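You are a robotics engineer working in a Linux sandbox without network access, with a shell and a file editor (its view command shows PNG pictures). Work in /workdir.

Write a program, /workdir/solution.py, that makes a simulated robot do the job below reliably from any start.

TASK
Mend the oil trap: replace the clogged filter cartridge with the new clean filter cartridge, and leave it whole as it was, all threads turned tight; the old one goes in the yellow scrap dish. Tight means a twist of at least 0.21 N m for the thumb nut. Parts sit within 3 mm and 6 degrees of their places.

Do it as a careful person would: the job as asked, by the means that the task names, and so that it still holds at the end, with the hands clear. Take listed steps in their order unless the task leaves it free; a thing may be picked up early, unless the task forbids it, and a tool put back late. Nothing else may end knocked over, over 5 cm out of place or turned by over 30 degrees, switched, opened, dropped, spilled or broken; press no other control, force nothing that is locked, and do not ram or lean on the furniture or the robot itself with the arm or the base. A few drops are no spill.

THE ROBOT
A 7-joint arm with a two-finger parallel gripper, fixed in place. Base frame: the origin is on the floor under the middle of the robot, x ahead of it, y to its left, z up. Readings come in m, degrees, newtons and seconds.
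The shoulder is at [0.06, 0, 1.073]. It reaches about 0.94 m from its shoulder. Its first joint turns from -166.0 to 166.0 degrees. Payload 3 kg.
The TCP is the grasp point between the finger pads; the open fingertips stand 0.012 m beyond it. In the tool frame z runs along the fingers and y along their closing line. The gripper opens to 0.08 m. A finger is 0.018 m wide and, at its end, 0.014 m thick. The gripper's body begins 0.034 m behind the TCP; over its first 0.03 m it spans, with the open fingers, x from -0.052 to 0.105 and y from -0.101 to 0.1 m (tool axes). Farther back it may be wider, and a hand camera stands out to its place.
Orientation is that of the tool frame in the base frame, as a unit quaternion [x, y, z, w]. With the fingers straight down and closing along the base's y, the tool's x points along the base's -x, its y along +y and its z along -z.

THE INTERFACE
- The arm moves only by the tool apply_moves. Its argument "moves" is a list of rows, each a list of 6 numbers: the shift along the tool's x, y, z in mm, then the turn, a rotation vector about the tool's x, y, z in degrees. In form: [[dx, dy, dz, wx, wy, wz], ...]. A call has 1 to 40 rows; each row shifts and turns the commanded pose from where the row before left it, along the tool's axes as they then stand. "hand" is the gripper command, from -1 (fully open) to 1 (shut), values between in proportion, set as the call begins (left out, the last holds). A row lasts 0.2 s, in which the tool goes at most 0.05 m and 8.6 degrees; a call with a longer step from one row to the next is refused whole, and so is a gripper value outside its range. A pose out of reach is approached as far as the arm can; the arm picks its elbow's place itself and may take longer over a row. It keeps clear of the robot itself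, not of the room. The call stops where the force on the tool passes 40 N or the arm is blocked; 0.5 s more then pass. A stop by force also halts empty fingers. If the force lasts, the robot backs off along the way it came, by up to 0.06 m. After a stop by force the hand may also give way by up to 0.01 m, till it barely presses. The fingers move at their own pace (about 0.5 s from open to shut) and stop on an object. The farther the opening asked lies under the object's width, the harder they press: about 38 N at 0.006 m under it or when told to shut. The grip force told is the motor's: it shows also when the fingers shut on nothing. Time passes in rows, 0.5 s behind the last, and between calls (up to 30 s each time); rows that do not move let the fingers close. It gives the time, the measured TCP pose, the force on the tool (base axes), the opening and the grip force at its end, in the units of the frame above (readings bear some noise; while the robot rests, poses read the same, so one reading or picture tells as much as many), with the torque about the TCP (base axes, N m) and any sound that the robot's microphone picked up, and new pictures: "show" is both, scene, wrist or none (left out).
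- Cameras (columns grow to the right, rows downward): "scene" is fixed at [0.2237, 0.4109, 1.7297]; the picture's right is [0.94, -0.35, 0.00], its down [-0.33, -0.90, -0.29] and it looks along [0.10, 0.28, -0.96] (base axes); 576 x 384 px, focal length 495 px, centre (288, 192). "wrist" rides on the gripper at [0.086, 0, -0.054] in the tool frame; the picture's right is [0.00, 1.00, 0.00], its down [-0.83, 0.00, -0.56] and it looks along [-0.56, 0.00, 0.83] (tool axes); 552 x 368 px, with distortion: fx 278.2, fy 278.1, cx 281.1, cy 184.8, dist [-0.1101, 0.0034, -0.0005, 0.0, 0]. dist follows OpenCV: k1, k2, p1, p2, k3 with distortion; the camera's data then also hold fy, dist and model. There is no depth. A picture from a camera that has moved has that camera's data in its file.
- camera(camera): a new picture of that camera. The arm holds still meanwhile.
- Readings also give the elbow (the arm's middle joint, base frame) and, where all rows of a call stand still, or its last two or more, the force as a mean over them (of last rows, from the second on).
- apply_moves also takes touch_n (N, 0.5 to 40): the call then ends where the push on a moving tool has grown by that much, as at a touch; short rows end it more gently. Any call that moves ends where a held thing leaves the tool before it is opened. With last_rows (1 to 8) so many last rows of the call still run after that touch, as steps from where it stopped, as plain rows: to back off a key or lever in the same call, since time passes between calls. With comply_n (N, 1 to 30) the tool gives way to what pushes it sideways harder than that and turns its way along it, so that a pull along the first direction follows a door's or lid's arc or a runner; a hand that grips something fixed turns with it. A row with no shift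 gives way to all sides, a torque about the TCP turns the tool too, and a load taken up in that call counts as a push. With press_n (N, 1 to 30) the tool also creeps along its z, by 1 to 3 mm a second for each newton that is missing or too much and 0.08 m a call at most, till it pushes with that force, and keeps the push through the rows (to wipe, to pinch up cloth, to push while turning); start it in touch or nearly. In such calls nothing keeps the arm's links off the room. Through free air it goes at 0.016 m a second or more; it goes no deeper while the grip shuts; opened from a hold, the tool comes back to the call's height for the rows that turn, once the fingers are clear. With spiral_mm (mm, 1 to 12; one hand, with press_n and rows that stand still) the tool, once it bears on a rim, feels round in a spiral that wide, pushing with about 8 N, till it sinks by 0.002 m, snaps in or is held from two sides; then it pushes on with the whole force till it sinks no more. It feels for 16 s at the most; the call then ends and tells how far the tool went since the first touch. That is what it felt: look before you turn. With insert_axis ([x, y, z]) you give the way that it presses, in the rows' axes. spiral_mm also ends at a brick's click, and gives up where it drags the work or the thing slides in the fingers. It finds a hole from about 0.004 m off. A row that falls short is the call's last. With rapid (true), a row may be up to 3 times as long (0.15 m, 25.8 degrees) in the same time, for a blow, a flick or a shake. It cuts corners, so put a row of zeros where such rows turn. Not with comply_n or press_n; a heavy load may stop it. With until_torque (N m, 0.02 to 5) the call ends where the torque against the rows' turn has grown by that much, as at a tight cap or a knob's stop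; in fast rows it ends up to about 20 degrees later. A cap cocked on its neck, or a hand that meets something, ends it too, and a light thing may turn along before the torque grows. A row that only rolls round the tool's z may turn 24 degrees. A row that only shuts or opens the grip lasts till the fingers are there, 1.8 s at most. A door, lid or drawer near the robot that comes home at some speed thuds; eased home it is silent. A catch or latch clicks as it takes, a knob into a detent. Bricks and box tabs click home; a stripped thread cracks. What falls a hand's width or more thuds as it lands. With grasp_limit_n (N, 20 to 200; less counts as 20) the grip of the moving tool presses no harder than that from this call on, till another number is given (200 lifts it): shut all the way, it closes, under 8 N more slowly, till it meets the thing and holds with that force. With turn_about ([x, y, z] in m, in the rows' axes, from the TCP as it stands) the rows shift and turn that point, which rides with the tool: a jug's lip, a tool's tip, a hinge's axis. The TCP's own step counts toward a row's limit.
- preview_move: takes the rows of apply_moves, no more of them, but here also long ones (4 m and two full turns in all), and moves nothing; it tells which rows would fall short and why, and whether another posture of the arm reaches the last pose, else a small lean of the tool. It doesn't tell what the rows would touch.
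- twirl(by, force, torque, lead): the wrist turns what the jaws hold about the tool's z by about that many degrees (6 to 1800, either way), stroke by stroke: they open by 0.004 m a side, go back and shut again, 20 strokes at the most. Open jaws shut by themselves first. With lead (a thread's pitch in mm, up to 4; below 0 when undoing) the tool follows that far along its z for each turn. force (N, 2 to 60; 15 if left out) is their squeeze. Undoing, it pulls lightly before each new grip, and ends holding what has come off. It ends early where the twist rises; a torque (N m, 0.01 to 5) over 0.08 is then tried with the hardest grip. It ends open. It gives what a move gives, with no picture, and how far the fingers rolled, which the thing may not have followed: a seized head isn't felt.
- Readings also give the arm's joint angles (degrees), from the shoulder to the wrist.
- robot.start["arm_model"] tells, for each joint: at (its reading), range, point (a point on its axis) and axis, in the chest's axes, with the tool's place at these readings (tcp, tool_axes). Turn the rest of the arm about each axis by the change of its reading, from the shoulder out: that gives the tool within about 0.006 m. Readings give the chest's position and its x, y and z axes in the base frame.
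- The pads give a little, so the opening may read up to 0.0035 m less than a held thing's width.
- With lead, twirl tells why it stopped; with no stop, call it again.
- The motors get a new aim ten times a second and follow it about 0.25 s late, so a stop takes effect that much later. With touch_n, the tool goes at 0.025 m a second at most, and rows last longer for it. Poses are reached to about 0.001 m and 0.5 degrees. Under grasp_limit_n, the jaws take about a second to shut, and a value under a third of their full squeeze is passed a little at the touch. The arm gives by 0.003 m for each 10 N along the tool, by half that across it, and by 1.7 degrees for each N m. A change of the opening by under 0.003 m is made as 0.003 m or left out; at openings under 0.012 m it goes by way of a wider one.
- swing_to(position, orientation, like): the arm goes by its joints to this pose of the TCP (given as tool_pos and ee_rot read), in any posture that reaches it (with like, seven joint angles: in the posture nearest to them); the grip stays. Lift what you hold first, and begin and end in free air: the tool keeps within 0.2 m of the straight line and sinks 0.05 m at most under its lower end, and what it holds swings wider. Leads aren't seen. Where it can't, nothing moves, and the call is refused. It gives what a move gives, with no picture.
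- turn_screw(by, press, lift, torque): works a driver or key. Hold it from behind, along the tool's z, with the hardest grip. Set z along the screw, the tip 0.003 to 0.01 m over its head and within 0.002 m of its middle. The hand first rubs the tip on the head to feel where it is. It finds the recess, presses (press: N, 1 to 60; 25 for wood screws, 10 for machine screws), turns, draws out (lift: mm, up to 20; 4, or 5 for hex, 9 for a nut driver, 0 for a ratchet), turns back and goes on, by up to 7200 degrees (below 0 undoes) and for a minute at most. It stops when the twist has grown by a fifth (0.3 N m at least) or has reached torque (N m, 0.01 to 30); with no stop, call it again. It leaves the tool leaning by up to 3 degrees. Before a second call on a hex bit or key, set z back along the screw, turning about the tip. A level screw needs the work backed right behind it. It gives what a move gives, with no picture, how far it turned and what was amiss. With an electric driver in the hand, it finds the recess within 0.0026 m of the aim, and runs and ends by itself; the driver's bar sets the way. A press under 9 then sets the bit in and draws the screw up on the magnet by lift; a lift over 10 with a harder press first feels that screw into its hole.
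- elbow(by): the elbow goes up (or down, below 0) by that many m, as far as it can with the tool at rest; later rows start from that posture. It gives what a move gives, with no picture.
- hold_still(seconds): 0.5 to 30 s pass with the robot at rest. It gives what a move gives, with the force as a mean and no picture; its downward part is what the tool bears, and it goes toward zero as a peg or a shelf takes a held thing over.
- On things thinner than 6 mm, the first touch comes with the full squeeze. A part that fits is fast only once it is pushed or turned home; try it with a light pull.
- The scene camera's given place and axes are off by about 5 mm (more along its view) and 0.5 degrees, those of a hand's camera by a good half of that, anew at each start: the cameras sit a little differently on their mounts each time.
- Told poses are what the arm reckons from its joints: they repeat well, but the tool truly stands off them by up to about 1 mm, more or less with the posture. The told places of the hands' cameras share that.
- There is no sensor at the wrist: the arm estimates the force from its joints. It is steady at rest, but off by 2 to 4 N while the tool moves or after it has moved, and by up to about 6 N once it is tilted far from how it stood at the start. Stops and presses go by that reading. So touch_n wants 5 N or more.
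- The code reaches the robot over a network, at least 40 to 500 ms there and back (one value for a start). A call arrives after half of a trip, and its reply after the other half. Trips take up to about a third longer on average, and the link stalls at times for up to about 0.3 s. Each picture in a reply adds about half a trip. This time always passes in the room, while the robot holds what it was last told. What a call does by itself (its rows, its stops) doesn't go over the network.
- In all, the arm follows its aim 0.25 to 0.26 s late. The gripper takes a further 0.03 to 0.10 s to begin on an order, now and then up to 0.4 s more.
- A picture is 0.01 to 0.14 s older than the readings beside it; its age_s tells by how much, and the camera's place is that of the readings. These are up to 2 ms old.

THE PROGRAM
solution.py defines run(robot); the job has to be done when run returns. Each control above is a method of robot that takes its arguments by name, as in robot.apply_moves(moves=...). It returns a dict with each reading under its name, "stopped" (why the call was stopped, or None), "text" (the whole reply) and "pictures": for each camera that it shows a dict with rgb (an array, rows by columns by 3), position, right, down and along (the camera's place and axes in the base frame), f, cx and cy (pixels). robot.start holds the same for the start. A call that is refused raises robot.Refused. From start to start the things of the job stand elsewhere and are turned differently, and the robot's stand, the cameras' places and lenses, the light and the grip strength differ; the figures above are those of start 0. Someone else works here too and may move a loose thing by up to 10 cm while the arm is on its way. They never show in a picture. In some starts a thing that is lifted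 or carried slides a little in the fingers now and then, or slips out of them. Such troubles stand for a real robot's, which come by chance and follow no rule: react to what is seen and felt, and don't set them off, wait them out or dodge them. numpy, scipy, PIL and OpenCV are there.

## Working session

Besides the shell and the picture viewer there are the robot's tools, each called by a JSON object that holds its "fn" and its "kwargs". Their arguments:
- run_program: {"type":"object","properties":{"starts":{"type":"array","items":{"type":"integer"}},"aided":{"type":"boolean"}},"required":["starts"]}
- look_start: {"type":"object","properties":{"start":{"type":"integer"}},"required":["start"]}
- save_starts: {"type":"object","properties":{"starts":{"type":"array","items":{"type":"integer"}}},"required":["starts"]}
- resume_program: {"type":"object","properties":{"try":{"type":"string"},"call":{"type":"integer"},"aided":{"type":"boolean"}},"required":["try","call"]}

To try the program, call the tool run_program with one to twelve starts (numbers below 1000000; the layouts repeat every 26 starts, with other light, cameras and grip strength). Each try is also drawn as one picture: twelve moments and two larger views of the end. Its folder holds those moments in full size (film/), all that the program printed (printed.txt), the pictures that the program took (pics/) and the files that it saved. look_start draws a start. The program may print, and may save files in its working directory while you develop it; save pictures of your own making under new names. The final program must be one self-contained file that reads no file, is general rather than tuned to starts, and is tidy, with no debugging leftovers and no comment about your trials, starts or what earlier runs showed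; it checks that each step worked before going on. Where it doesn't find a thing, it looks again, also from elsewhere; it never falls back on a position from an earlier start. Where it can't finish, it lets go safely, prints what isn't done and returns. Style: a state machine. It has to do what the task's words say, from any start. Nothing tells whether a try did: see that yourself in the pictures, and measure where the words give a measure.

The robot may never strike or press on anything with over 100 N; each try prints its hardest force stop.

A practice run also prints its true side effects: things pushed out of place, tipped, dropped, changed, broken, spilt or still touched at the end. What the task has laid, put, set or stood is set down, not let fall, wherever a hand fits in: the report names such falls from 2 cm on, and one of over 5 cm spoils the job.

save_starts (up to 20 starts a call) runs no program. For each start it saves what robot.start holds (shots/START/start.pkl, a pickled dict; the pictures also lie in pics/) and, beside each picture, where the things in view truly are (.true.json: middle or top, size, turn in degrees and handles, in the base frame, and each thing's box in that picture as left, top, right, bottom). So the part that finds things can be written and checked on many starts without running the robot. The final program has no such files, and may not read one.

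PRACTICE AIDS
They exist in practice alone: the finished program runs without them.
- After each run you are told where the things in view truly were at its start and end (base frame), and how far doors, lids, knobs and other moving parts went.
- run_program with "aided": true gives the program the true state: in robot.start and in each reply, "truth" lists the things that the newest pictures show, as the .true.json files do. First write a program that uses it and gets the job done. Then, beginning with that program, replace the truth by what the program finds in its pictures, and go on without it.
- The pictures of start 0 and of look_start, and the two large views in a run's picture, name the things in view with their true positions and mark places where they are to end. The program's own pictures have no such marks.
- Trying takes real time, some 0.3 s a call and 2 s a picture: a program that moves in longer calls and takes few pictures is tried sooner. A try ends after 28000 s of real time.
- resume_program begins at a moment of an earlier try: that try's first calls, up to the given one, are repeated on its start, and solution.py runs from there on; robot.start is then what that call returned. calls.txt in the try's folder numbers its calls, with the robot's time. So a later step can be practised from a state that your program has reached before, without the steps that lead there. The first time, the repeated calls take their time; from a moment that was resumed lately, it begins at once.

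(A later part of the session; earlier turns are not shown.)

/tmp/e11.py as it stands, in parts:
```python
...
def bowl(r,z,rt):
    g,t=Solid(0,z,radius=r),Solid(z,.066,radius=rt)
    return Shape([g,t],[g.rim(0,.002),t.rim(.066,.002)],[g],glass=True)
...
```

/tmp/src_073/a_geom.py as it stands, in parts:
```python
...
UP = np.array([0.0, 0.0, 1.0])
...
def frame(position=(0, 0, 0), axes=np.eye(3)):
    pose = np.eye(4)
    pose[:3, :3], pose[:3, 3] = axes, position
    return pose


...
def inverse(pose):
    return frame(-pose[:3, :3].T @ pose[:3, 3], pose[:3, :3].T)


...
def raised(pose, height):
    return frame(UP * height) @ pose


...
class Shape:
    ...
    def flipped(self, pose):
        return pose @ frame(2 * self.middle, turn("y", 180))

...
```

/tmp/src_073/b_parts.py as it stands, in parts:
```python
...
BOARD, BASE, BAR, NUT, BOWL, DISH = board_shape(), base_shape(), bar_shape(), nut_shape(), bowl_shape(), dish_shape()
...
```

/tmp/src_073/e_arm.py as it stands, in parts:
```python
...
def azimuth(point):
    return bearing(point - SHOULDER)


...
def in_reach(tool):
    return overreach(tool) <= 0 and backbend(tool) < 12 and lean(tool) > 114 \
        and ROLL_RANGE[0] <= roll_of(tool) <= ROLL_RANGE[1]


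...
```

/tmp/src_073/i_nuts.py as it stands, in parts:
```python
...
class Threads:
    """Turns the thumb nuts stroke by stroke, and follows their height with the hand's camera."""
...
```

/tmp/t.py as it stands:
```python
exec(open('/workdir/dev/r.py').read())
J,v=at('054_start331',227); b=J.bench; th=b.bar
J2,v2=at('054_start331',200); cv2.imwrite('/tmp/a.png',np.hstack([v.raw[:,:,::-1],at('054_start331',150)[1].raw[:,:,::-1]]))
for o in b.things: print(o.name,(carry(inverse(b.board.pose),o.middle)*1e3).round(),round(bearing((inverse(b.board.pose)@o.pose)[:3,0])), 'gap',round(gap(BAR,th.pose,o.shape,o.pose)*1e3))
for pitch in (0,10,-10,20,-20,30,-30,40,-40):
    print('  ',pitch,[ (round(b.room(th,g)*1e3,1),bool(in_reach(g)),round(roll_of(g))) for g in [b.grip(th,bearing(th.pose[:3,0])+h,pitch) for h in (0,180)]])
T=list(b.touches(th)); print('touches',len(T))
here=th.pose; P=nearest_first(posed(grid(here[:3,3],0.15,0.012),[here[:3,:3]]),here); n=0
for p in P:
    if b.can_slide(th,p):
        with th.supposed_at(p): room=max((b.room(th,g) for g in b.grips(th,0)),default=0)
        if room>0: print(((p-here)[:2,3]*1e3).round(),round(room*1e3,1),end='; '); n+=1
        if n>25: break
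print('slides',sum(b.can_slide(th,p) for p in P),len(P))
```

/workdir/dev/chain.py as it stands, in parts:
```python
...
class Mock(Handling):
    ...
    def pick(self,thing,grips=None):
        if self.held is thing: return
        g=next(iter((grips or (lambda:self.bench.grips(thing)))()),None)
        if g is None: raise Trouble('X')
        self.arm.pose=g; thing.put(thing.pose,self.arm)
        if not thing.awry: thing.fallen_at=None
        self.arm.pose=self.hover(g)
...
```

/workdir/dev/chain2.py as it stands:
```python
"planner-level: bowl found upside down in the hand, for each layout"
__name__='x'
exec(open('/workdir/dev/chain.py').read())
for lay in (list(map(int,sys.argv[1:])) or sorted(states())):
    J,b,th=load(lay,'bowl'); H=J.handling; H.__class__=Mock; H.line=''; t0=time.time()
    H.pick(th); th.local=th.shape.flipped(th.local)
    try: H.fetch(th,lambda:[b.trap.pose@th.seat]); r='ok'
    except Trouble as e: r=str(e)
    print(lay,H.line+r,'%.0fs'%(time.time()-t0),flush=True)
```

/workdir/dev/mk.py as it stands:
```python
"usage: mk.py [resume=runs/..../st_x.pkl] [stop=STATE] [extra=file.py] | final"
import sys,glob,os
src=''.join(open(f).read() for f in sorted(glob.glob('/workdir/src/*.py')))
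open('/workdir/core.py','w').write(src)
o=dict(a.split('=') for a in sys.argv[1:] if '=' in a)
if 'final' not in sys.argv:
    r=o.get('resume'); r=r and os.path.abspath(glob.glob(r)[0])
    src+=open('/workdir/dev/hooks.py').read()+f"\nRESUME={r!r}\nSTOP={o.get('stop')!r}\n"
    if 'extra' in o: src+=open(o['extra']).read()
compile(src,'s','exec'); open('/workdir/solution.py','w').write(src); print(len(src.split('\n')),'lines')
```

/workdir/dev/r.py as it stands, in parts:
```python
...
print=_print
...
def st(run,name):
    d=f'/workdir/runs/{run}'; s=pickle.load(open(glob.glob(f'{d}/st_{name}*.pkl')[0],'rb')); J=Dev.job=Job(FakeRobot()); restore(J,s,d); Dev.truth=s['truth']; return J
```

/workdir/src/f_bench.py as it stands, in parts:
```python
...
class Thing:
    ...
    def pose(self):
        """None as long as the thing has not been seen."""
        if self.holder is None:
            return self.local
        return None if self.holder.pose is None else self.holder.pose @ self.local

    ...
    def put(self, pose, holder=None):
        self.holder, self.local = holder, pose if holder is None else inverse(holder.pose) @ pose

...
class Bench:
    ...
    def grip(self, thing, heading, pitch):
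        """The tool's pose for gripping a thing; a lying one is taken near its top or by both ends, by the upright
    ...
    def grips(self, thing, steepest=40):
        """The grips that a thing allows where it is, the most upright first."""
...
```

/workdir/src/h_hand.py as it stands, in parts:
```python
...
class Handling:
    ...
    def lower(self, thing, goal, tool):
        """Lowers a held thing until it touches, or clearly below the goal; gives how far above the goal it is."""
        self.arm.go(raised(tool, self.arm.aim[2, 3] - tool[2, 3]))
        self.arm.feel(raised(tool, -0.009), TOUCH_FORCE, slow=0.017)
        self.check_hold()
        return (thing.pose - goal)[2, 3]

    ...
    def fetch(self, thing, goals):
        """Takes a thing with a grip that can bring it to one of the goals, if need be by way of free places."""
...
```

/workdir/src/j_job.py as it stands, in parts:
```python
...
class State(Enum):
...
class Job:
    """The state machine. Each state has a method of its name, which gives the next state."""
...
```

```bash
cd /workdir && cat dev/plan.py; sed -n 1,40p dev/t.py; ls shots | tr '\n' ' '
```

```text
"offline planner test on all layouts, with random displacements of parked things"
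import sys; sys.path.insert(0,'/workdir/dev')
from t import *
class Hand: pose=frame((0,0,2.)); width=0.08
ims=[]; rng=np.random.default_rng(1); N=int(sys.argv[1]); stats={}
for s in map(int,sys.argv[2:]) if sys.argv[2:] else range(26):
    v=shot(s); b=Bench(); t0=time.time(); H=Hand(); e=Eyes(None,H,b); out=[]
    ok=[e.find_board(v)]+[e.spot(v,th,b.board.middle,0.4) for th in (b.trap,b.dish,b.clean)]
    t=truth(v,'oil trap base')[0]; e.align_scene(np.r_[t['centre'][:2]-b.trap.pose[:2,3],0]); b.trap.put(upright(*t['centre'][:2],BOARD_TOP,bearing(b.trap.pose[:3,0]))); T=b.trap.pose
    out.append(f"{all(ok) or ok} {1e3*length(b.clean.middle-truth(v,'clean filter cartridge')[0]['centre']):.0f}")
    desc=lambda th,g:'r%d p%d room%d'%(roll_of(g),round(np.degrees(np.arcsin(g[2,0]))),1e3*b.room(th,g))
    def pick(th,g): H.pose=g; th.put(th.pose,H)
    def park(th,lying=False):
        p=next(b.parking(th,lying)); out.append(f'{th.name[:3]}:{1e3*b.room(th,b.holds(th,th.local,p)[0]):.0f}'+'M'*bool(underside(th.shape,p)<0.724)); th.put(p)
    def moved(th):
        P=th.pose; res=stats.setdefault(th.name[-4:],{})
        for k in range(N):
            for _ in range(50):
                q=frame(rng.uniform(.04,.1)*turn('z',rng.uniform(0,360))[:,0])@P@upright(0,0,0,rng.uniform(-15,15)); d=b.inside(b.board,carry(q,th.shape.skin))
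                if (d.min()>0 if P[2,3]>.724 else d.max()<0) and all(gap(th.shape,q,*o)>0.004 for o in b.obstacles(th)): break
            else: continue
            th.put(q); r='ok'
            if next(b.grips(th),None) is None:
                r='none'+' far'*bool(radius(q[:3,3])>.8)
                if th is b.bar:
                    try: t1=time.time(); b.way_out(th); r='drawn'+' slow'*(time.time()-t1>20)
                    except Trouble: pass
            res[r]=res.get(r,0)+1
        th.put(P)
    try:
        if b.clean.lying:
            if not b.standing_grips(b.clean): g=next(b.grips(b.clean)); out.append('ly '+desc(b.clean,g)); pick(b.clean,g); park(b.clean,True)
            pick(b.clean,b.standing_grips(b.clean)[0]); park(b.clean)
        moved(b.clean)
        if not b.handy(b.clean): g=next(b.grips(b.clean)); out.append('far '+desc(b.clean,g)); pick(b.clean,g); park(b.clean)
        if b.stud_reach(b.trap.pose)>0.797:
            g=next(b.grips(b.trap)); p=b.trap_place(); out.append('TRAP %s %d'%(desc(b.trap,g),1e3*length((p-T)[:3,3]))); b.trap.put(p)
        for th in (*b.nuts,b.bar,b.bowl):
            g=next(b.grips(th)) if th.shape is not NUT else b.grip(th,azimuth(th.middle)+45,0); pick(th,g); park(th)
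        g,tool=next((g,tl[0]) for g in b.grips(b.clogged) for p in b.dish_places() for tl in [[x for x in b.holds(b.clogged,inverse(g)@b.clogged.pose,p)]] if tl)
        b.clogged.put(b.dish_places()[0]); parked=b.obstacles(b.board)
        for th in (b.clean,b.bowl,b.bar,*b.nuts[::-1]):
            g,tool=next((g,tl[0]) for g in b.grips(th) for tl in [b.holds(th,inverse(g)@th.pose,b.trap.pose@th.seat)] if tl)
            moved(th); th.holder,th.local=b.trap,th.seat
        if not b.way_is_free(b.trap,T): out.append('NO WAY BACK')
    except Exception as e: out.append('FAIL '+repr(e)); parked=b.obstacles(b.board)
    print(s,'%.0fs'%(time.time()-t0),'|'.join(out),flush=True)
    X,Y=np.meshgrid(np.arange(-.33,.33,.002),np.arange(.18,-.26,-.002)); P=carry(b.board.pose,np.stack([X,Y,0*X-.008],-1))
    im=np.full((220,330,3),255,np.uint8); im[b.on_mat(P)]=(200,255,200); I=inverse(b.board.pose)
    for sh,p in parked+[(BOARD,b.board.pose)]:
        for q in carry(I@p,sh.skin): cv2.circle(im,(int(165+q[0]*500),int(90-q[1]*500)),1,(0,0,0) if sh in(BOARD,PEG,LEAFLET) else (200,0,0) if sh is not CLEAN else (0,150,0),-1)
    q=carry(I,SHOULDER); cv2.circle(im,(int(165+q[0]*500),int(90-q[1]*500)),int(.785*500),(0,0,255),1); cv2.putText(im,str(s),(3,15),0,0.6,(0,0,255),2); ims.append(im)
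sheet(ims,5,f'/tmp/plan{sys.argv[2] if sys.argv[2:] else ""}.png'); print(stats)
import sys,pickle,glob,time,json; sys.path.insert(0,'/workdir')
import numpy as np
np.set_printoptions(precision=4,suppress=True,linewidth=170)
def build():
    src=''.join(open(f).read() for f in sorted(glob.glob('/workdir/src/*.py')))
    open('/workdir/core.py','w').write(src)
build()
from core import *
def load(name):
    P=pickle.load(open(f'/workdir/runs/{name}.pkl','rb')); v=View(P); v.tool=frame(P['tool_pos'],P['R']); v.width=P['width']; v.truth=P['truth']; v.raw=P['rgb']; v.told=v.pose.copy(); v.name=name
    return v
def truth(v,name): return [t for t in v.truth if t['name']==name]
def draw(sightings,x,scale=3,crop=None,im=None):
    v=sightings[0].view
    if im is None: im=cv2.resize(v.raw[:,:,::-1].copy(),None,fx=scale,fy=scale,interpolation=cv2.INTER_CUBIC)
    for s in sightings:
        m=s.misfit(x); px=s.view.pixels(carry(s.placed(x),s.points))
        for p,e,t in zip(px,m,s.trust):
            cv2.circle(im,tuple(int(round(c*16)) for c in (p+0.5)*scale-0.5),20,(0,255,0) if abs(e)<0.7 and t>0.4 else (0,255,255) if abs(e)<1.5 and t>0.2 else (0,0,255),-1,cv2.LINE_AA,4)
    if crop: im=im[int(crop[1]*scale):int(crop[3]*scale),int(crop[0]*scale):int(crop[2]*scale)]
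    return im
def sheet(ims,cols,out='/tmp/a.png'):
    H=max(i.shape[0] for i in ims);W=max(i.shape[1] for i in ims)
    ims=[np.pad(i,((0,H-i.shape[0]),(0,W-i.shape[1]),(0,0))) for i in ims]
    while len(ims)%cols: ims.append(ims[0]*0)
    cv2.imwrite(out,np.vstack([np.hstack(ims[i:i+cols]) for i in range(0,len(ims),cols)]))
def back(v,px,pose,axis,val):
    "pixel -> point on plane coordinate[axis]=val, in the frame in which the camera has `pose`"
    K=np.array([[v.focal[0],0,v.centre[0]],[0,v.focal[1],v.centre[1]],[0,0,1]])
    u=cv2.undistortPointsIter(np.array(px,float).reshape(-1,1,2),K,v.dist,None,None,(3,50,1e-9)).reshape(-1,2)
    d=np.c_[u,np.ones(len(u))]@pose[:3,:3].T; o=pose[:3,3]
    return o+d*((val-o[axis])/d[:,axis])[:,None]
MT=frame((0.0858,-0.0003,-0.0538),np.array([[0,-0.8269,-0.5623],[1,0,0],[0,-0.5623,0.8269]]))
def shot(s,cam='scene'):
    d=pickle.load(open(f'/workdir/shots/{s}/start.pkl','rb')); P=d['pictures'][cam]; v=View(P); v.raw=P['rgb']; v.name=str(s)
    v.truth=json.load(open(glob.glob(f'/workdir/shots/{s}/pics/*{cam}*.true.json')[0]))['things']; return v
SHOTS=list(range(27))+[30,37,43,46,52,78,104,1004,5017,90001,777777]
def overlay(v,shape,pose,bl=(),scale=3,im=None):
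    I=inverse(v.pose); s=Sighting(v,shape,lambda x:I@pose,[(a,I@b) for a,b in bl]); s.measure(0,2)
    return draw([s],0,scale,im=im)
0 1 10 1004 104 11 12 13 14 15 16 17 18 19 2 20 200 201 202 203 204 205 206 207 208 209 21 210 211 212 213 214 215 216 217 218 219 22 220 221 222 223 224 225 226 227 228 229 23 230 231 232 233 234 235 236 237 238 239 24 240 241 242 243 244 245 246 247 248 249 25 250 251 252 253 254 255 256 257 258 259 26 260 261 262 263 264 265 266 267 268 269 270 271 272 273 274 275 276 277 278 279 280 281 282 283 284 285 286 287 288 289 290 291 292 293 294 295 296 297 298 3 30 37 4 43 46 5 5017 52 6 69 7 777777 78 8 9 90001 
```

```bash
cd /workdir && cat > dev/chain3.py <<'E'
"planner-level: the whole job from saved READY_CARTRIDGE states, with noise. chain3.py part parts [layout]"
__name__='x'
exec(open('/workdir/dev/chain.py').read())
rng=np.random.default_rng(1)
class Noisy(Mock):
    def set_down(self,thing,goals,target=None):
        Mock.set_down(self,thing,goals,target)
        e=rng.normal(0,0.001,3)*(1,1,0)
        if thing.lying and thing.shape.round: e=e+np.cross(UP,thing.pose[:3,2])*rng.uniform(-0.008,0.008)
        thing.put(frame(e)@thing.pose)
    def carry_trap(self,place):
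        trap=self.bench.trap
        self.pick(trap,lambda:(g for g in self.bench.grips(trap) if in_reach(place@inverse(trap.pose)@g))); trap.put(place); self.line+='T>'
    def seat(self,part,entry,rest=0,push=0):
        trap=self.bench.trap; self.fetch(part,lambda:[raised(trap.pose@part.seat,rest)]); part.holder,part.local=trap,part.seat; self.line+='s'
def undo(s,nut):
    s.arm.pose=s.bench.grip(nut,azimuth(nut.middle)-75,0); nut.put(nut.pose,s.arm)
Threads.undo=undo; Threads.tighten=Threads.nip_up=lambda s,n:None
fs=sorted(f for f in glob.glob('/workdir/runs/0[4-9]*/st_*_READY_CARTRIDGE.pkl') if f==min(glob.glob(os.path.dirname(f)+'/st_*_READY_CARTRIDGE.pkl')))
if sys.argv[3:]: fs=[f for f in fs if int(f.split('/')[-2].split('start')[1])%26==int(sys.argv[3])]*3
for f in fs[int(sys.argv[1])::int(sys.argv[2])]:
    run=f.split('/')[-2]; J=st(run,os.path.basename(f)[3:-4]); H=J.handling; H.__class__=Noisy; H.line=''; t0=time.time()
    for t in J.bench.things:
        if not hasattr(t,'fallen_at'): t.fallen_at=None
    r='ok'
    try:
        while J.state is not State.INSPECT: J.state=getattr(J,J.state.name.lower())()
    except Trouble as e: r='FAIL %s %s'%(J.state.name,e)
    print(run,int(run.split('start')[1])%26,H.line,r,'%.0fs'%(time.time()-t0),flush=True)
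E
(timeout 570 python3 dev/chain3.py 0 2 > /tmp/c1.txt 2>&1 &) ; timeout 570 python3 dev/chain3.py 1 2 > /tmp/c2.txt 2>&1; sleep 5; cat /tmp/c1.txt /tmp/c2.txt | awk '{print $2,$3,$4,$5 ~ /s$/ ? "" : $5, $6}' | sort -n | uniq -c; cat /tmp/c1.txt /tmp/c2.txt | awk '{print $NF}' | sort -n | tail -3
```

```text
      1 0 0>0>0>0>0>0>sssss ok  
      2 0 90>0>0>0>0>0>0>sssss ok  
      2 0 FAIL READY_CARTRIDGE X 3s
      2 1 0>0>0>0>0>sssss ok  
      3 2 0>0>0>0>0>0>sssss ok  
      3 3 0>0>0>0>0>sssss ok  
      3 4 0>T>0>0>0>0>0>sssssT> ok  
      2 5 T>0>0>0>0>0>sssssT> ok  
      2 6 0>0>0>0>0>sssss ok  
      3 7 0>0>0>0>0>0>sssss ok  
      1 7 FAIL READY_CARTRIDGE X 3s
      1 8 0>0>0>0>0>sssss ok  
      2 9 T>0>0>0>0>0>sssssT> ok  
      3 10 T>0>0>0>0>0>sssssT> ok  
      4 11 0>0>0>0>0>0>sssss ok  
      4 12 0>0>0>0>0>sssss ok  
      4 13 0>0>0>0>0>sssss ok  
      3 14 T>0>0>0>0>0>sssssT> ok  
      4 15 0>0>0>0>0>sssss ok  
      4 16 0>0>0>0>0>sssss ok  
      5 17 T>0>0>0>0>0>sssssT> ok  
      4 18 0>0>0>0>0>0>sssss ok  
      3 19 0>0>0>0>0>0>sssss ok  
      4 20 T>0>0>0>0>0>sssssT> ok  
      3 21 0>0>0>0>0>sssss ok  
      4 22 0>0>0>0>0>0>sssss ok  
      3 23 0>0>0>0>0>sssss ok  
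      3 24 0>0>0>0>0>sssss ok  
      3 25 0>0>0>0>0>sssss ok  
17s
22s
26s
```

```bash
cd /workdir && grep -h FAIL /tmp/c1.txt /tmp/c2.txt; for r in $(grep -h FAIL /tmp/c1.txt /tmp/c2.txt | cut -d' ' -f1); do echo $r; W=170 dev/lg $r 10 20 all | head -12; done
```

```text
058_start338 0  FAIL READY_CARTRIDGE X 3s
060_start338 0  FAIL READY_CARTRIDGE X 3s
059_start345 7  FAIL READY_CARTRIDGE X 3s
058_start338
[10 852] spot oil trap 0.95 [0.06, 0.95] err [ 1.1 -0.4 3.7] dyaw -0.3
[11 857] . apply 15 [ 1.8 -6.9 -0.2 -0.1 -0.3 -119.4] {} -> [326.7 668.4 898.9] F [-0.2, -0.7, 0.5] w 0.0795
[12 858] . apply 1 [-1.3 -0.3 -1.1 -0.1 -0.3 0.2] {} -> [325.6 669.9 900.2] F [-0.5, -0.4, 0.5] w 0.0795
[13 858] spot oil trap 0.94 [0.94, 0.94] err [0.6 1.9 2.3] dyaw 0.2
[14 863] . apply 15 [ -0.2 -1.8 0.1 -0.2 0. -115.1] {} -> [325.1 671.6 900.2] F [1.2, 0.4, 1.1] w 0.0795
[15 863] spot oil trap 0.90 [0.9, 0.9] err [-1. -0.5 2.8] dyaw 0.1
[15 863] calibrate True [0.25, -2.67, 2.01, 0.04, 0.25, 0.16] err [ 0.5 0.2 -0.5] dyaw -0.0
[15 863] ===== READY_CARTRIDGE
[15 863] PRINT tilts [('oil trap ', 0), ('clean fil', 0), ('trap bowl', 0), ('clamp bar', 0), ('nut', 0), ('thumb nut', 0), ('clogged f', 0), ('yellow sc', None)]
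[16 866] !! TRUE clean cartridge at rest [-7. 4.9 0. 0. ] [0.325, 0.67, 0.78] 0 -11.0
[16 866] !! TRUE clogged cartridge at rest [-205.5 113.8 -23. 0. ] [0.12, 0.784, 0.757] 0 36.0
[16 866] . apply 1 [0. 0. 0. 0. 0. 0.] {'hand': -0.05, gl: 200} -> [324.9 671.8 900.4] F [1.3, 0.7, 0.9] w 0.0417
060_start338
[10 853] spot oil trap 0.94 [0.07, 0.94] err [ 2.5 -1.2 2.5] dyaw -0.0
[11 858] . apply 15 [ 1.9 -8.5 0.4 -0. -0.2 -119.2] {} -> [328.2 668. 900.7] F [0.9, -0.8, 0.2] w 0.0795
[12 858] spot oil trap 0.93 [0.93, 0.93] err [0.9 1.4 1.8] dyaw 0.0
[13 863] . apply 15 [ -1.5 -2.6 0.4 -0.1 -0. -114.9] {} -> [326.5 670.8 900.8] F [2.1, 1.0, 0.9] w 0.0795
[14 863] spot oil trap 0.89 [0.89, 0.89] err [-1.1 -0.5 2.4] dyaw 0.2
[14 863] calibrate True [1.23, -1.83, 1.6, 0.21, -0.0, 0.23] err [ 0.9 -0.3 -0.5] dyaw -0.2
[14 863] ===== READY_CARTRIDGE
[15 866] !! TRUE clean cartridge at rest [-7.7 5.9 0. -0. ] [0.325, 0.67, 0.78] 0 -11.0
[15 866] !! TRUE clogged cartridge at rest [-205.9 114.3 -23. -0. ] [0.12, 0.784, 0.757] 0 36.0
[15 866] . apply 1 [0. 0. 0. 0. 0. 0.] {'hand': -0.05, gl: 200} -> [326.3 670.9 900.8] F [2.2, 0.6, 0.9] w 0.0417
[16 873] . apply 32 [ 4.9 -19.5 20.4 -0. -0.3 253.3] {} -> [379. 686. 881.] F [-0.3, 0.3, 1.4] w 0.0417
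[17 873] spot oil trap 0.89 [0.89] err [ 1.3 0.1 -0.5] dyaw 0.1
059_start345
[10 898] spot oil trap 0.96 [0.96, 0.96] err [ 3.4 3.1 -1.5] dyaw 0.4
[11 903] . apply 16 [ 1.4 1.8 0.1 0. -0.4 -120.3] {} -> [368.9 656.6 899.5] F [0.1, -1.3, 1.0] w 0.0796
[12 904] . apply 1 [-1.6 -0.5 -0.5 -0.2 0.1 0.3] {} -> [367.7 658.8 900. ] F [0.1, -0.9, 0.7] w 0.0796
[13 904] spot oil trap 0.91 [0.12, 0.91] err [-1.9 -0.2 -1.9] dyaw 0.8
[14 909] . apply 15 [ -4.1 3.1 0. 0.2 -0. -115.2] {} -> [362.9 655.1 900.2] F [0.3, -0.5, 1.2] w 0.0796
[15 909] spot oil trap 0.89 [0.28, 0.89] err [ 3.4 -3. -1.6] dyaw 0.4
[15 909] calibrate True [-3.0, -1.6, -2.19, -0.25, -0.02, 0.17] err [ 1.7 0. -0.5] dyaw 0.3
[15 909] ===== READY_CARTRIDGE
[15 909] PRINT tilts [('oil trap ', 0), ('clean fil', 0), ('trap bowl', 0), ('clamp bar', 0), ('nut', 0), ('thumb nut', 0), ('clogged f', 0), ('yellow sc', None)]
[16 913] !! TRUE scrap dish at rest [-19.8 -15.6 0. 0. ] None None 3.0
[16 913] !! TRUE clean cartridge at rest [2.3 3.5 0. 0. ] [0.365, 0.655, 0.78] 0 -135.0
[16 913] !! TRUE clogged cartridge at rest [-203.7 118. -23. 0. ] [0.163, 0.773, 0.757] 0 13.0
```

```bash
cd /workdir && sed -i "s#^if sys.argv\[3:\]#fs=[f for f in fs if f.split('/')[-2][:3] not in ('058','059','060')]\nif sys.argv[3:]#" dev/chain3.py
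(timeout 570 python3 dev/chain3.py 0 1 0 > /tmp/c1.txt 2>&1 &) ; timeout 570 python3 dev/chain.py clean 6 0 7 10 14 18 25 > /tmp/c2.txt 2>&1; sleep 5; cat /tmp/c1.txt /tmp/c2.txt
cat > dev/flip.py <<'E'

# practice only: takes the bowl for upside down, so that the program stands it on its head before it is fitted
_gather=Job.gather
def gather(s):
    r=_gather(s); s.bench.bowl.put(BOWL.flipped(s.bench.bowl.pose)); print('FLIP'); return r
Job.gather=gather
E
python3 dev/mk.py stop=FIT_BAR extra=dev/flip.py
```

```text
041_start234 0 0>0>0>0>0>0>sssss ok 14s
049_start312 0 90>0>0>0>0>0>0>sssss ok 24s
063_start364 0 90>0>0>0>0>0>0>sssss ok 26s
070_start312 0 90>0>0>0>0>0>0>sssss ok 24s
073_start416 0 90>0>0>0>0>0>0>sssss ok 23s
041_start234 0 0>0>0>0>0>0>sssss ok 14s
049_start312 0 90>0>0>0>0>0>0>sssss ok 23s
063_start364 0 90>0>0>0>0>0>0>sssss ok 27s
070_start312 0 90>0>0>0>0>0>0>sssss ok 23s
073_start416 0 90>0>0>0>0>0>0>sssss ok 22s
041_start234 0 0>0>0>0>0>0>sssss ok 14s
049_start312 0 90>0>0>0>0>0>0>sssss ok 24s
0 072_start312 90>0>ok 90>14>ok 90>0>ok 90>14>ok 90>0>ok 90>14>ok 81s
7 070_start33 90>0>ok 90>0>ok 90>14>ok 90>0>ok 90>0>ok 14>ok 91s
10 061_start348 90>0>ok 90>0>ok 90>0>ok 0>ok d>90>0>ok X 30s
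14 070_start300 R 90>0>ok 90>0>ok 0>ok R 90>0>ok 17s
18 061_start356 90>0>ok 90>0>ok 90>0>ok 0>ok 0>ok 90>0>ok 25s
25 073_start415 90>0>ok 90>0>ok 0>ok 0>ok 90>0>ok 90>0>ok 25s
{'ok': 33, 'X': 1, 'R': 2}
2398 lines
```

{"fn": "run_program", "kwargs": {"starts": [415,416,417,418,420,442], "aided": true}}

```text
start 415: the program ran to its end; ended at 718 s after 284 calls; force stops 0; side effects: none; picture: runs/074_start415/film.png
truly, at the start (base frame, m): oil trap base middle [0.261, 0.606, 0.787], turned 34.0 degrees; clean filter cartridge middle [0.489, 0.581, 0.753], turned -1.0 degrees; trap bowl middle [0.261, 0.606, 0.788], turned 34.0 degrees; clamp bar middle [0.261, 0.606, 0.827], turned 34.0 degrees; thumb nut middle [0.215, 0.575, 0.84], turned 34.0 degrees; thumb nut middle [0.308, 0.637, 0.84], turned 34.0 degrees; clogged filter cartridge middle [0.261, 0.606, 0.78], turned 34.0 degrees; yellow scrap dish top [0.061, 0.729, 0.732], turned 1.0 degrees; scrap dish middle [0.061, 0.729, 0.74], turned 1.0 degrees
truly, at the end (base frame, m): oil trap base middle [0.262, 0.607, 0.787], turned 34.0 degrees; clean filter cartridge middle [0.262, 0.607, 0.78], turned 76.0 degrees; trap bowl middle [0.262, 0.607, 0.788], turned 69.0 degrees; clamp bar middle [0.228, 0.729, 0.734], turned 45.0 degrees; thumb nut middle [0.349, 0.53, 0.735], turned 20.0 degrees; thumb nut middle [0.149, 0.568, 0.735], turned -71.0 degrees; clogged filter cartridge middle [0.063, 0.726, 0.757], turned 74.0 degrees; yellow scrap dish top [0.061, 0.729, 0.732], turned 1.0 degrees; parts board middle [0.252, 0.651, 0.727], turned 1.0 degrees; scrap dish middle [0.061, 0.729, 0.74], turned 1.0 degrees; yellow toner plug middle [0.584, 0.692, 0.726],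 turned -180.0 degrees; oil trap leaflet middle [0.286, 0.973, 0.853], turned -3.0 degrees; yellow toner plug middle [0.606, 0.752, 0.726], turned 180.0 degrees; purple toner plug middle [0.627, 0.692, 0.726], turned -180.0 degrees; purple toner plug middle [0.648, 0.752, 0.726], turned 180.0 degrees; red toner plug middle [0.669, 0.692, 0.726], turned -180.0 degrees
FLIP
Trying to fit the bowl: something is in the way of the hand.
calls 284 sim 718s real 973s cpu 54s

start 416: the program ran to its end; ended at 708 s after 302 calls; force stops 0; side effects: none; picture: runs/074_start416/film.png
truly, at the start (base frame, m): oil trap base middle [0.326, 0.672, 0.787], turned 18.0 degrees; clean filter cartridge middle [0.593, 0.614, 0.739], turned 86.0 degrees; trap bowl middle [0.326, 0.672, 0.788], turned 18.0 degrees; clamp bar middle [0.326, 0.672, 0.827], turned 18.0 degrees; thumb nut middle [0.273, 0.654, 0.84], turned 18.0 degrees; thumb nut middle [0.379, 0.689, 0.84], turned 18.0 degrees; clogged filter cartridge middle [0.326, 0.672, 0.78], turned 18.0 degrees; yellow scrap dish top [0.12, 0.785, 0.732], turned 0.0 degrees
truly, at the end (base frame, m): oil trap base middle [0.326, 0.672, 0.787], turned 19.0 degrees; clean filter cartridge middle [0.326, 0.672, 0.78], turned -149.0 degrees; trap bowl middle [0.326, 0.672, 0.788], turned -158.0 degrees; clamp bar middle [0.321, 0.503, 0.726], turned 0.0 degrees; thumb nut middle [0.09, 0.653, 0.735], turned -84.0 degrees; thumb nut middle [0.532, 0.584, 0.735], turned -120.0 degrees; clogged filter cartridge middle [0.123, 0.783, 0.757], turned 36.0 degrees; yellow scrap dish top [0.12, 0.785, 0.732], turned 0.0 degrees; parts board middle [0.31, 0.705, 0.727], turned 0.0 degrees; scrap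 dish middle [0.12, 0.785, 0.74], turned 0.0 degrees; oil trap leaflet middle [0.357, 1.018, 0.853], turned -13.0 degrees; yellow toner plug middle [0.634, 0.742, 0.726], turned -180.0 degrees; yellow toner plug middle [0.656, 0.802, 0.726], turned 180.0 degrees; purple toner plug middle [0.677, 0.742, 0.726], turned -180.0 degrees; purple toner plug middle [0.698, 0.802, 0.726], turned 180.0 degrees; red toner plug middle [0.719, 0.742, 0.726], turned -180.0 degrees
FLIP
Trying to fit the bowl: something is in the way of the hand.
calls 302 sim 707s real 952s cpu 61s

start 417: the program ran to its end; ended at 830 s after 358 calls; force stops 0; side effects: none; picture: runs/074_start417/film.png
truly, at the start (base frame, m): oil trap base middle [0.685, 0.271, 0.787], turned -97.0 degrees; clean filter cartridge middle [0.577, 0.132, 0.753], turned 123.0 degrees; trap bowl middle [0.685, 0.271, 0.788], turned -97.0 degrees; clamp bar middle [0.685, 0.271, 0.827], turned -97.0 degrees; thumb nut middle [0.692, 0.326, 0.84], turned -97.0 degrees; thumb nut middle [0.678, 0.215, 0.84], turned -97.0 degrees; clogged filter cartridge middle [0.685, 0.271, 0.78], turned -97.0 degrees; yellow scrap dish top [0.683, 0.445, 0.732], turned -88.0 degrees
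truly, at the end (base frame, m): oil trap base middle [0.685, 0.271, 0.787], turned -97.0 degrees; clean filter cartridge middle [0.685, 0.271, 0.78], turned -178.0 degrees; trap bowl middle [0.547, 0.212, 0.761], turned -23.0 degrees; clamp bar middle [0.677, 0.093, 0.734], turned -150.0 degrees; thumb nut middle [0.547, 0.424, 0.735], turned 153.0 degrees; thumb nut middle [0.486, 0.274, 0.735], turned 171.0 degrees; clogged filter cartridge middle [0.684, 0.445, 0.757], turned -86.0 degrees; yellow scrap dish top [0.683, 0.446, 0.732], turned -88.0 degrees; parts board middle [0.609, 0.254, 0.727], turned -88.0 degrees; scrap dish middle [0.683, 0.446, 0.74], turned -88.0 degrees; oil trap leaflet middle [0.913, 0.213, 0.853], turned -86.0 degrees; yellow toner plug middle [0.642, -0.084, 0.726], turned 90.0 degrees
FLIP
Trying to fit the bowl: the arm did not get where it was sent (stopped in row 5: the held thing left the tool; the commanded pose is now the measured one).
Trying to fit the bowl: the hand cannot get at the bowl.
Trying to fit the bowl: something is in the way of the hand.
Trying to fit the bowl: the arm did not get where it was sent (stopped in row 6: the held thing left the tool; the commanded pose is now the measured one).
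Trying to fit the bowl: something is in the way of the hand.
Not done: fit the bowl; fit the clamp bar; screw on the thumb nuts; tighten the thumb nuts; put the trap back; check the work.
calls 358 sim 830s real 1124s cpu 85s

start 418: the program ran to its end; ended at 779 s after 367 calls; force stops 0; side effects: none; picture: runs/074_start418/film.png
truly, at the start (base frame, m): oil trap base middle [0.321, 0.637, 0.787], turned -12.0 degrees; clean filter cartridge middle [0.505, 0.746, 0.753], turned 67.0 degrees; trap bowl middle [0.321, 0.637, 0.788], turned -12.0 degrees; clamp bar middle [0.321, 0.637, 0.827], turned -12.0 degrees; thumb nut middle [0.266, 0.648, 0.84], turned -12.0 degrees; thumb nut middle [0.376, 0.625, 0.84], turned -12.0 degrees; clogged filter cartridge middle [0.321, 0.637, 0.78], turned -12.0 degrees; yellow scrap dish top [0.179, 0.787, 0.732], turned 0.0 degrees
truly, at the end (base frame, m): oil trap base middle [0.321, 0.637, 0.787], turned -12.0 degrees; clean filter cartridge middle [0.321, 0.637, 0.78], turned 125.0 degrees; trap bowl middle [0.321, 0.636, 0.788], turned 58.0 degrees; clamp bar middle [0.538, 0.505, 0.726], turned 179.0 degrees; thumb nut middle [0.219, 0.527, 0.727], turned -39.0 degrees; thumb nut middle [0.148, 0.527, 0.727], turned -34.0 degrees; clogged filter cartridge middle [0.177, 0.777, 0.757], turned 2.0 degrees; yellow scrap dish top [0.179, 0.787, 0.732], turned 0.0 degrees; parts board middle [0.369, 0.707, 0.727], turned 0.0 degrees; scrap dish middle [0.179, 0.787, 0.74], turned 0.0 degrees; oil trap leaflet middle [0.274, 1.013, 0.853], turned 4.0 degrees; yellow toner plug middle [0.684, 0.742, 0.726], turned -180.0 degrees; yellow toner plug middle [0.705, 0.802, 0.726],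 turned -180.0 degrees; purple toner plug middle [0.727, 0.742, 0.726], turned -180.0 degrees
FLIP
Trying to fit the bowl: the arm did not get where it was sent (stopped in row 4: the held thing left the tool; the commanded pose is now the measured one).
Trying to fit the bowl: something is in the way of the hand.
Trying to fit the bowl: the arm did not get where it was sent (stopped in row 7: the held thing left the tool; the commanded pose is now the measured one).
Trying to fit the bowl: something is in the way of the hand.
calls 367 sim 778s real 1034s cpu 87s

start 420: the program ran to its end; ended at 648 s after 298 calls; force stops 0; side effects: none; picture: runs/074_start420/film.png
truly, at the start (base frame, m): oil trap base middle [0.354, 0.747, 0.787], turned 49.0 degrees; clean filter cartridge middle [0.545, 0.682, 0.753], turned -111.0 degrees; trap bowl middle [0.354, 0.747, 0.788], turned 49.0 degrees; clamp bar middle [0.354, 0.747, 0.827], turned 49.0 degrees; thumb nut middle [0.317, 0.705, 0.84], turned 49.0 degrees; thumb nut middle [0.391, 0.789, 0.84], turned 49.0 degrees; clogged filter cartridge middle [0.354, 0.747, 0.78], turned 49.0 degrees; yellow scrap dish top [0.142, 0.796, 0.732], turned -3.0 degrees; parts board middle [0.328, 0.707, 0.727], turned -3.0 degrees
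truly, at the end (base frame, m): oil trap base middle [0.324, 0.677, 0.787], turned 49.0 degrees; clean filter cartridge middle [0.324, 0.677, 0.78], turned -127.0 degrees; trap bowl middle [0.324, 0.677, 0.788], turned 17.0 degrees; clamp bar middle [0.237, 0.506, 0.726], turned 0.0 degrees; thumb nut middle [0.367, 0.578, 0.735], turned 80.0 degrees; thumb nut middle [0.099, 0.595, 0.735], turned -55.0 degrees; clogged filter cartridge middle [0.141, 0.785, 0.757], turned 65.0 degrees; yellow scrap dish top [0.141, 0.796, 0.732], turned -3.0 degrees; parts board middle [0.327, 0.707, 0.727], turned -3.0 degrees; scrap dish middle [0.141, 0.796, 0.74], turned -3.0 degrees; oil trap leaflet middle [0.316, 1.002, 0.853], turned -4.0 degrees; yellow toner plug middle [0.634, 0.742, 0.726], turned -180.0 degrees; yellow toner plug middle [0.656, 0.802, 0.726], turned 180.0 degrees; purple toner plug middle [0.677, 0.742, 0.726], turned -180.0 degrees; purple toner plug middle [0.698, 0.802, 0.726], turned 180.0 degrees; red toner plug middle [0.719, 0.742, 0.726], turned -180.0 degrees
FLIP
Trying to fit the bowl: something is in the way of the hand.
calls 298 sim 648s real 893s cpu 56s

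start 442: the program ran to its end; ended at 691 s after 299 calls; force stops 0; side effects: none; picture: runs/074_start442/film.png
truly, at the start (base frame, m): oil trap base middle [0.325, 0.672, 0.787], turned 18.0 degrees; clean filter cartridge middle [0.593, 0.615, 0.739], turned 86.0 degrees; trap bowl middle [0.325, 0.672, 0.788], turned 18.0 degrees; clamp bar middle [0.325, 0.672, 0.827], turned 18.0 degrees; thumb nut middle [0.272, 0.654, 0.84], turned 18.0 degrees; thumb nut middle [0.379, 0.69, 0.84], turned 18.0 degrees; clogged filter cartridge middle [0.325, 0.672, 0.78], turned 18.0 degrees; yellow scrap dish top [0.12, 0.785, 0.732], turned 0.0 degrees
truly, at the end (base frame, m): oil trap base middle [0.326, 0.672, 0.787], turned 18.0 degrees; clean filter cartridge middle [0.326, 0.672, 0.78], turned 61.0 degrees; trap bowl middle [0.326, 0.671, 0.788], turned -170.0 degrees; clamp bar middle [0.398, 0.574, 0.734], turned -180.0 degrees; thumb nut middle [0.179, 0.674, 0.735], turned -101.0 degrees; thumb nut middle [0.09, 0.574, 0.735], turned -44.0 degrees; clogged filter cartridge middle [0.121, 0.784, 0.757], turned 35.0 degrees; yellow scrap dish top [0.12, 0.785, 0.732], turned 0.0 degrees; parts board middle [0.31, 0.705, 0.727], turned 0.0 degrees; scrap dish middle [0.12, 0.785, 0.74], turned 0.0 degrees; oil trap leaflet middle [0.357, 1.018, 0.853], turned -13.0 degrees; yellow toner plug middle [0.634, 0.742, 0.726], turned -180.0 degrees; yellow toner plug middle [0.655, 0.802, 0.726], turned -180.0 degrees; purple toner plug middle [0.677, 0.742, 0.726], turned -180.0 degrees; purple toner plug middle [0.698, 0.802, 0.726], turned -180.0 degrees; red toner plug middle [0.719, 0.742, 0.726], turned -180.0 degrees
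FLIP
Trying to fit the bowl: something is in the way of the hand.
calls 299 sim 690s real 976s cpu 66s
```

```bash
cd /workdir && for r in 074_start417 074_start418; do echo $r; W=190 dev/lg $r 175 400 all | grep -E "clasp|lower|PRINT|left the tool|let_go|seek|TRUE bowl in hand" | cut -c1-170; done
```

```text
074_start417
[179 393] lower clean cartridge above 14.2 err [-0.2 0.6 -0.8] tilt 0.3/0 tool-err [-0.6 -0.2 0.7] local [-1. -0.1 42.1]
[188 406] let_go clean cartridge err [0.9 0.7 0. ]
[188 406] PRINT FLIP
[194 422] clasp bowl w 0.0562 err [-0.2 0.9 0. ] tilt 180.0/0 tool-err [-0.4 -0.1 -0.8] local [15.5 0.1 -7.4]
[198 438] lower bowl above 0.3 err [0.6 0.2 1.1] tilt 90.0/90 tool-err [-0. -0.3 -1.2] local [15.5 0.1 -7.4]
[199 440] !! TRUE bowl in hand [ 0.1 -5. 0.1 0. ] [0.538, 0.188, 0.757] 90 -105.0
[201 442] let_go bowl err [-1.3 3.7 -0. ] tilt 90.0/90
[207 462] clasp bowl w 0.0572 err [-3.3 0.7 -0. ] tilt 90.0/90 tool-err [ 3. -0.2 -1.6] local [-43. -0.1 24.6]
[208 470] !! TRUE bowl in hand [ -1.8 -0.2 1.5 178.8] [0.549, 0.213, 0.898] 179 -40.0
[211 479] lower bowl above 2.8 err [-0.2 0.1 2.8] tilt 0.1/179 tool-err [ 2.4 0.2 -1.5] local [-43. -0.1 24.6]
[214 482] let_go bowl err [0. 0.3 0. ] tilt 0.0/180
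[220 497] clasp bowl w 0.0564 err [ 1. 1.1 -0. ] tilt 0.0/180 tool-err [-1.4 -0.6 -0. ] local [ 0.3 -0.1 49.3]
[221 499] !! TRUE bowl in hand [-85.6 -5.3 125. 89.8] [0.584, 0.292, 0.757] 90 14.0
[221 499] . apply 12 [-116.6 -89.5 -140.4 -0.1 -0. 20.2] {} -> [548.6 214. 898.2] F [0.1, -0.8, -1.3] w 0.0367 ['stopped in row 5: the held thing left the tool; the comma
[221 499] PRINT Trying to fit the bowl: the arm did not get where it was sent (stopped in row 5: the held thing left the tool; the commanded pose is now the measured one)
[227 510] seek bowl err [0.1 4.6 1. ] tilt 90.0/90
[273 611] clasp bowl w 0.0562 err [-0.6 1.6 1. ] tilt 90.0/90 tool-err [-1.7 0.2 -1. ] local [48.5 0. 3.2]
[277 627] lower bowl above 0.3 err [-1.4 -0.3 0.9] tilt 90.3/90 tool-err [-1.4 0.3 -0.9] local [48.5 0. 3.2]
[278 628] !! TRUE bowl in hand [ 1.3 -9.3 -0.1 -0.3] [0.549, 0.193, 0.757] 90 90.0
[280 630] let_go bowl err [-3.7 1.2 0. ] tilt 90.0/90
[280 630] PRINT Trying to fit the bowl: the hand cannot get at the bowl.
[287 650] clasp bowl w 0.0567 err [-2. 0.6 -0. ] tilt 90.0/90 tool-err [ 1.7 0.7 -0.9] local [-42.5 -0. 24.9]
[288 658] !! TRUE bowl in hand [ -0. -0.3 2.9 178.9] [0.549, 0.212, 0.9] 179 170.0
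[291 667] lower bowl above 1.3 err [-0.8 1.5 1.3] tilt 0.1/180 tool-err [ 0.4 -0.2 -2.1] local [-42.5 -0. 24.9]
[294 670] let_go bowl err [0.4 0.5 0. ] tilt 0.0/180
[300 685] clasp bowl w 0.0567 err [ 0. 0.5 -0. ] tilt 0.0/180 tool-err [-0.4 0.2 0. ] local [ 0.6 -0. 50.1]
[301 689] !! TRUE bowl in hand [ 0.6 -0.3 -0.6 178.5] [0.685, 0.271, 0.901] 179 -140.0
[304 694] PRINT Trying to fit the bowl: something is in the way of the hand.
[309 711] lower bowl above -0.1 err [-0.8 0.8 -0.1] tilt 179.8/180 tool-err [-1.1 0.1 0.1] local [ 0.4 0. -15.9]
[312 715] let_go bowl err [-0.2 0.6 -0. ] tilt 180.0/180
[318 731] clasp bowl w 0.0559 err [-0.4 0.6 0. ] tilt 180.0/180 tool-err [-0.3 0.3 -0.6] local [14.9 0.1 -7.2]
[319 735] !! TRUE bowl in hand [-100. 37.4 117.7 -89.7] [0.528, 0.262, 0.757] 90 152.0
[319 735] . apply 27 [200.5 91.1 -5.6 17.9 -89.9 -57.9] {} -> [557.6 323.8 917. ] F [0.2, -3.1, -1.1] w 0.0369 ['stopped in row 6: the held thing left the tool; the comma
[319 735] PRINT Trying to fit the bowl: the arm did not get where it was sent (stopped in row 6: the held thing left the tool; the commanded pose is now the measured one)
[325 748] seek bowl err [-2.5 -2.1 -0. ] tilt 90.0/90
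[332 764] clasp bowl w 0.0567 err [-2. -2.3 0. ] tilt 90.0/90 tool-err [ 2.6 0.6 -1.4] local [-42.2 0.2 24.6]
[333 771] !! TRUE bowl in hand [ -1.9 0.2 2.2 179.6] [0.548, 0.213, 0.898] 180 -73.0
[336 780] lower bowl above 3.1 err [-0. 0.8 3.1] tilt 0.5/180 tool-err [ 2.4 -0.4 -2.1] local [-42.2 0.2 24.6]
[339 783] let_go bowl err [0.7 0.5 0. ] tilt 0.0/180
[345 798] clasp bowl w 0.0572 err [ 0. 1.4 -0. ] tilt 0.0/180 tool-err [-1.3 0.5 0. ] local [ 0.1 -0.1 49. ]
[349 807] PRINT Trying to fit the bowl: something is in the way of the hand.
[353 819] lower bowl above -0.2 err [-0.2 1.6 -0.2] tilt 0.1/180 tool-err [-1.5 -0.6 0.2] local [ 0.1 -0.1 49. ]
[356 822] let_go bowl err [ 0.6 1.7 -0. ] tilt 0.0/180
[358 830] PRINT Not done: fit the bowl; fit the clamp bar; screw on the nuts; tighten the thumb nuts; put the trap back; check the work.
[358 830] PRINT calls 358 sim 830s real 1124s cpu 85s
074_start418
[176 359] let_go clogged cartridge err [-0.7 -0.3 0. ]
[183 371] clasp clean cartridge w 0.0376 err [-0.4 -0.2 0. ] tool-err [ 0.1 0.4 -0. ] local [ 0. 0. 42.]
[190 384] lower clean cartridge above 0.2 err [-0.7 -0.7 0.2] tilt 0.2/1 tool-err [ 0.1 1. -0.2] local [-0.6 0.3 41.9]
[194 388] let_go clean cartridge err [-0.3 -0.6 0. ]
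[194 388] PRINT FLIP
[200 402] clasp bowl w 0.0576 err [-0.9 -0.2 0. ] tilt 180.0/0 tool-err [-0.3 0.6 -0.6] local [14.3 0.1 -8.3]
[204 420] lower bowl above 1.3 err [-0.3 -0.1 1. ] tilt 90.0/90 tool-err [-0.4 0.3 -0.9] local [14.3 0.1 -8.3]
[205 421] !! TRUE bowl in hand [0.3 7.7 1. 0. ] [0.151, 0.607, 0.757] 90 0.0
[207 423] let_go bowl err [-0.3 2.5 -0.2] tilt 90.0/90
[213 434] clasp bowl w 0.0572 err [-0.7 3.1 -0.2] tilt 90.0/90 tool-err [-3. 0.7 0.8] local [49.4 0. -5.8]
[214 440] !! TRUE bowl in hand [ 3.9 -0.7 -0.8 -0. ] [0.172, 0.597, 0.897] 90 90.0
[217 448] lower bowl above 0.1 err [-3.5 -0.4 -0.1] tilt 90.0/90 tool-err [-3.4 0.4 0.7] local [49.4 0. -5.8]
[218 449] !! TRUE bowl in hand [ 3.4 -9.4 -0.7 -0. ] [0.171, 0.606, 0.757] 90 90.0
[220 451] let_go bowl err [-1.4 -2.8 -0.2] tilt 90.0/90
[226 467] clasp bowl w 0.0562 err [-1.9 -1.5 0.8] tilt 90.0/90 tool-err [ 1.3 -1.5 -1.6] local [-42.7 -0.1 24.6]
[227 468] !! TRUE bowl in hand [ 78. -1.7 110.4 -0.4] [0.151, 0.599, 0.757] 89 90.0
[227 468] . apply 38 [ -73.9 -7.1 -140.4 41.6 90.1 -137.2] {} -> [152.6 601.1 892.6] F [0.0, -1.0, -2.6] w 0.0285 ['stopped in row 4: the held thing left the tool; the co
[227 468] PRINT Trying to fit the bowl: the arm did not get where it was sent (stopped in row 4: the held thing left the tool; the commanded pose is now the measured one)
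[233 478] seek bowl err [-3. 0.7 -0. ] tilt 90.0/89
[241 496] clasp bowl w 0.056 err [-5. -1.3 1. ] tilt 90.0/91 tool-err [ 4. -1. -3.2] local [-43.2 0. 24.3]
[242 505] !! TRUE bowl in hand [ -4.2 -0. 3.1 178.7] [0.169, 0.616, 0.896] 179 -34.0
[245 512] lower bowl above 5.4 err [-0.2 -0.4 5.4] tilt 0.2/179 tool-err [ 4.8 0.5 -2.6] local [-43.2 0. 24.3]
[248 515] let_go bowl err [-0.3 -1.3 0. ] tilt 0.0/180
[254 527] clasp bowl w 0.0572 err [-2.6 1. -0. ] tilt 0.0/180 tool-err [-2.7 0.2 0. ] local [-0.2 0.1 49.2]
[258 534] PRINT Trying to fit the bowl: something is in the way of the hand.
[259 538] !! TRUE bowl in hand [ 2.3 -0.2 -0.5 0.3] [0.323, 0.634, 0.902] 180 -57.0
[263 551] lower bowl above -0.1 err [-2.6 0.7 -0.1] tilt 179.8/180 tool-err [-2.7 0.5 0.1] local [ -0.3 -0.1 -16.8]
[266 553] let_go bowl err [-0.2 -0.6 -0. ] tilt 180.0/180
[272 567] clasp bowl w 0.0566 err [-0.5 -0.3 0. ] tilt 180.0/179 tool-err [-0.2 0.5 -0.3] local [16. 0. -7.1]
[276 585] lower bowl above 0.1 err [-0.2 -0.3 0.8] tilt 90.0/90 tool-err [-0.1 0.2 -0.9] local [16. 0. -7.1]
[277 586] !! TRUE bowl in hand [-0.3 6.8 0. 0. ] [0.151, 0.607, 0.757] 90 180.0
[279 588] let_go bowl err [ 0.1 -3.6 0. ] tilt 90.0/90
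[285 601] clasp bowl w 0.0568 err [ 0.2 0.4 -0. ] tilt 90.0/90 tool-err [-0.4 -0.2 0. ] local [49.1 0. 3. ]
[286 604] !! TRUE bowl in hand [-81.9 7.7 128.7 52.2] [0.143, 0.689, 0.769] 142 -140.0
[286 604] . apply 21 [ 12.7 13.7 -140. 0.1 0.1 -103.9] {} -> [152. 623. 900.5] F [0.9, -2.3, -2.3] w 0.0363 ['heard: thud', 'stopped in row 7: the held thing left the too
[286 604] PRINT Trying to fit the bowl: the arm did not get where it was sent (stopped in row 7: the held thing left the tool; the commanded pose is now the measured one)
[292 614] seek bowl err [-3.8 -0.6 0. ] tilt 0.0/180
[299 626] clasp bowl w 0.058 err [-1.4 0.9 0. ] tilt 0.0/180 tool-err [-1.6 0.5 -0. ] local [ 0.1 0.1 49.6]
[300 629] !! TRUE bowl in hand [ 1.3 -0.3 -0.4 179.7] [0.321, 0.637, 0.901] 180 -138.0
[304 635] PRINT Trying to fit the bowl: something is in the way of the hand.
[309 649] lower bowl above -0.3 err [-1.1 0.8 -0.3] tilt 179.8/180 tool-err [-1.4 -0.1 0.3] local [ 0.3 -0.1 -16.4]
[312 652] let_go bowl err [ 0.2 -0.1 -0. ] tilt 180.0/180
[318 666] clasp bowl w 0.056 err [-0.6 -0.3 0. ] tilt 180.0/180 tool-err [-0.3 0.5 -0.5] local [16.3 0.1 -7.9]
[322 685] lower bowl above 0.1 err [-0.5 -0. 0.8] tilt 90.1/90 tool-err [-0.4 0.5 -0.7] local [16.3 0.1 -7.9]
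[325 688] let_go bowl err [-1.4 0.4 0.8] tilt 90.0/90
[331 699] clasp bowl w 0.0557 err [-0.1 0.2 0.8] tilt 90.0/90 tool-err [-0.2 0.1 -0.8] local [48.9 -0.1 3. ]
[335 713] lower bowl above -0.1 err [-0.7 -1.1 0.8] tilt 89.8/90 tool-err [-1. 0.9 -0.8] local [48.9 -0.1 3. ]
[338 716] let_go bowl err [-0.4 -1. 0.8] tilt 90.0/90
[344 733] clasp bowl w 0.056 err [-1.1 -1. 0.8] tilt 90.0/90 tool-err [ 0.8 -0.7 -1.3] local [-42.2 -0.1 24.9]
[348 749] lower bowl above 1.3 err [-0.6 -0.6 1.3] tilt 0.3/1 tool-err [ 1.1 0.8 -0.9] local [-42.2 -0.1 24.9]
[351 752] let_go bowl err [-0.8 -0.4 -0. ]
[357 764] clasp bowl w 0.056 err [-0.9 0.2 0. ] tool-err [-0.8 0.2 -0. ] local [ 0.1 -0. 49.5]
[364 776] lower bowl above -0.5 err [-0.5 -0.5 -0.5] tilt 0.1/0 tool-err [0. 0.7 0.5] local [ 0.1 -0. 49.5]
[367 778] let_go bowl err [-0.5 0.5 0. ]
[367 778] PRINT calls 367 sim 778s real 1034s cpu 87s
```

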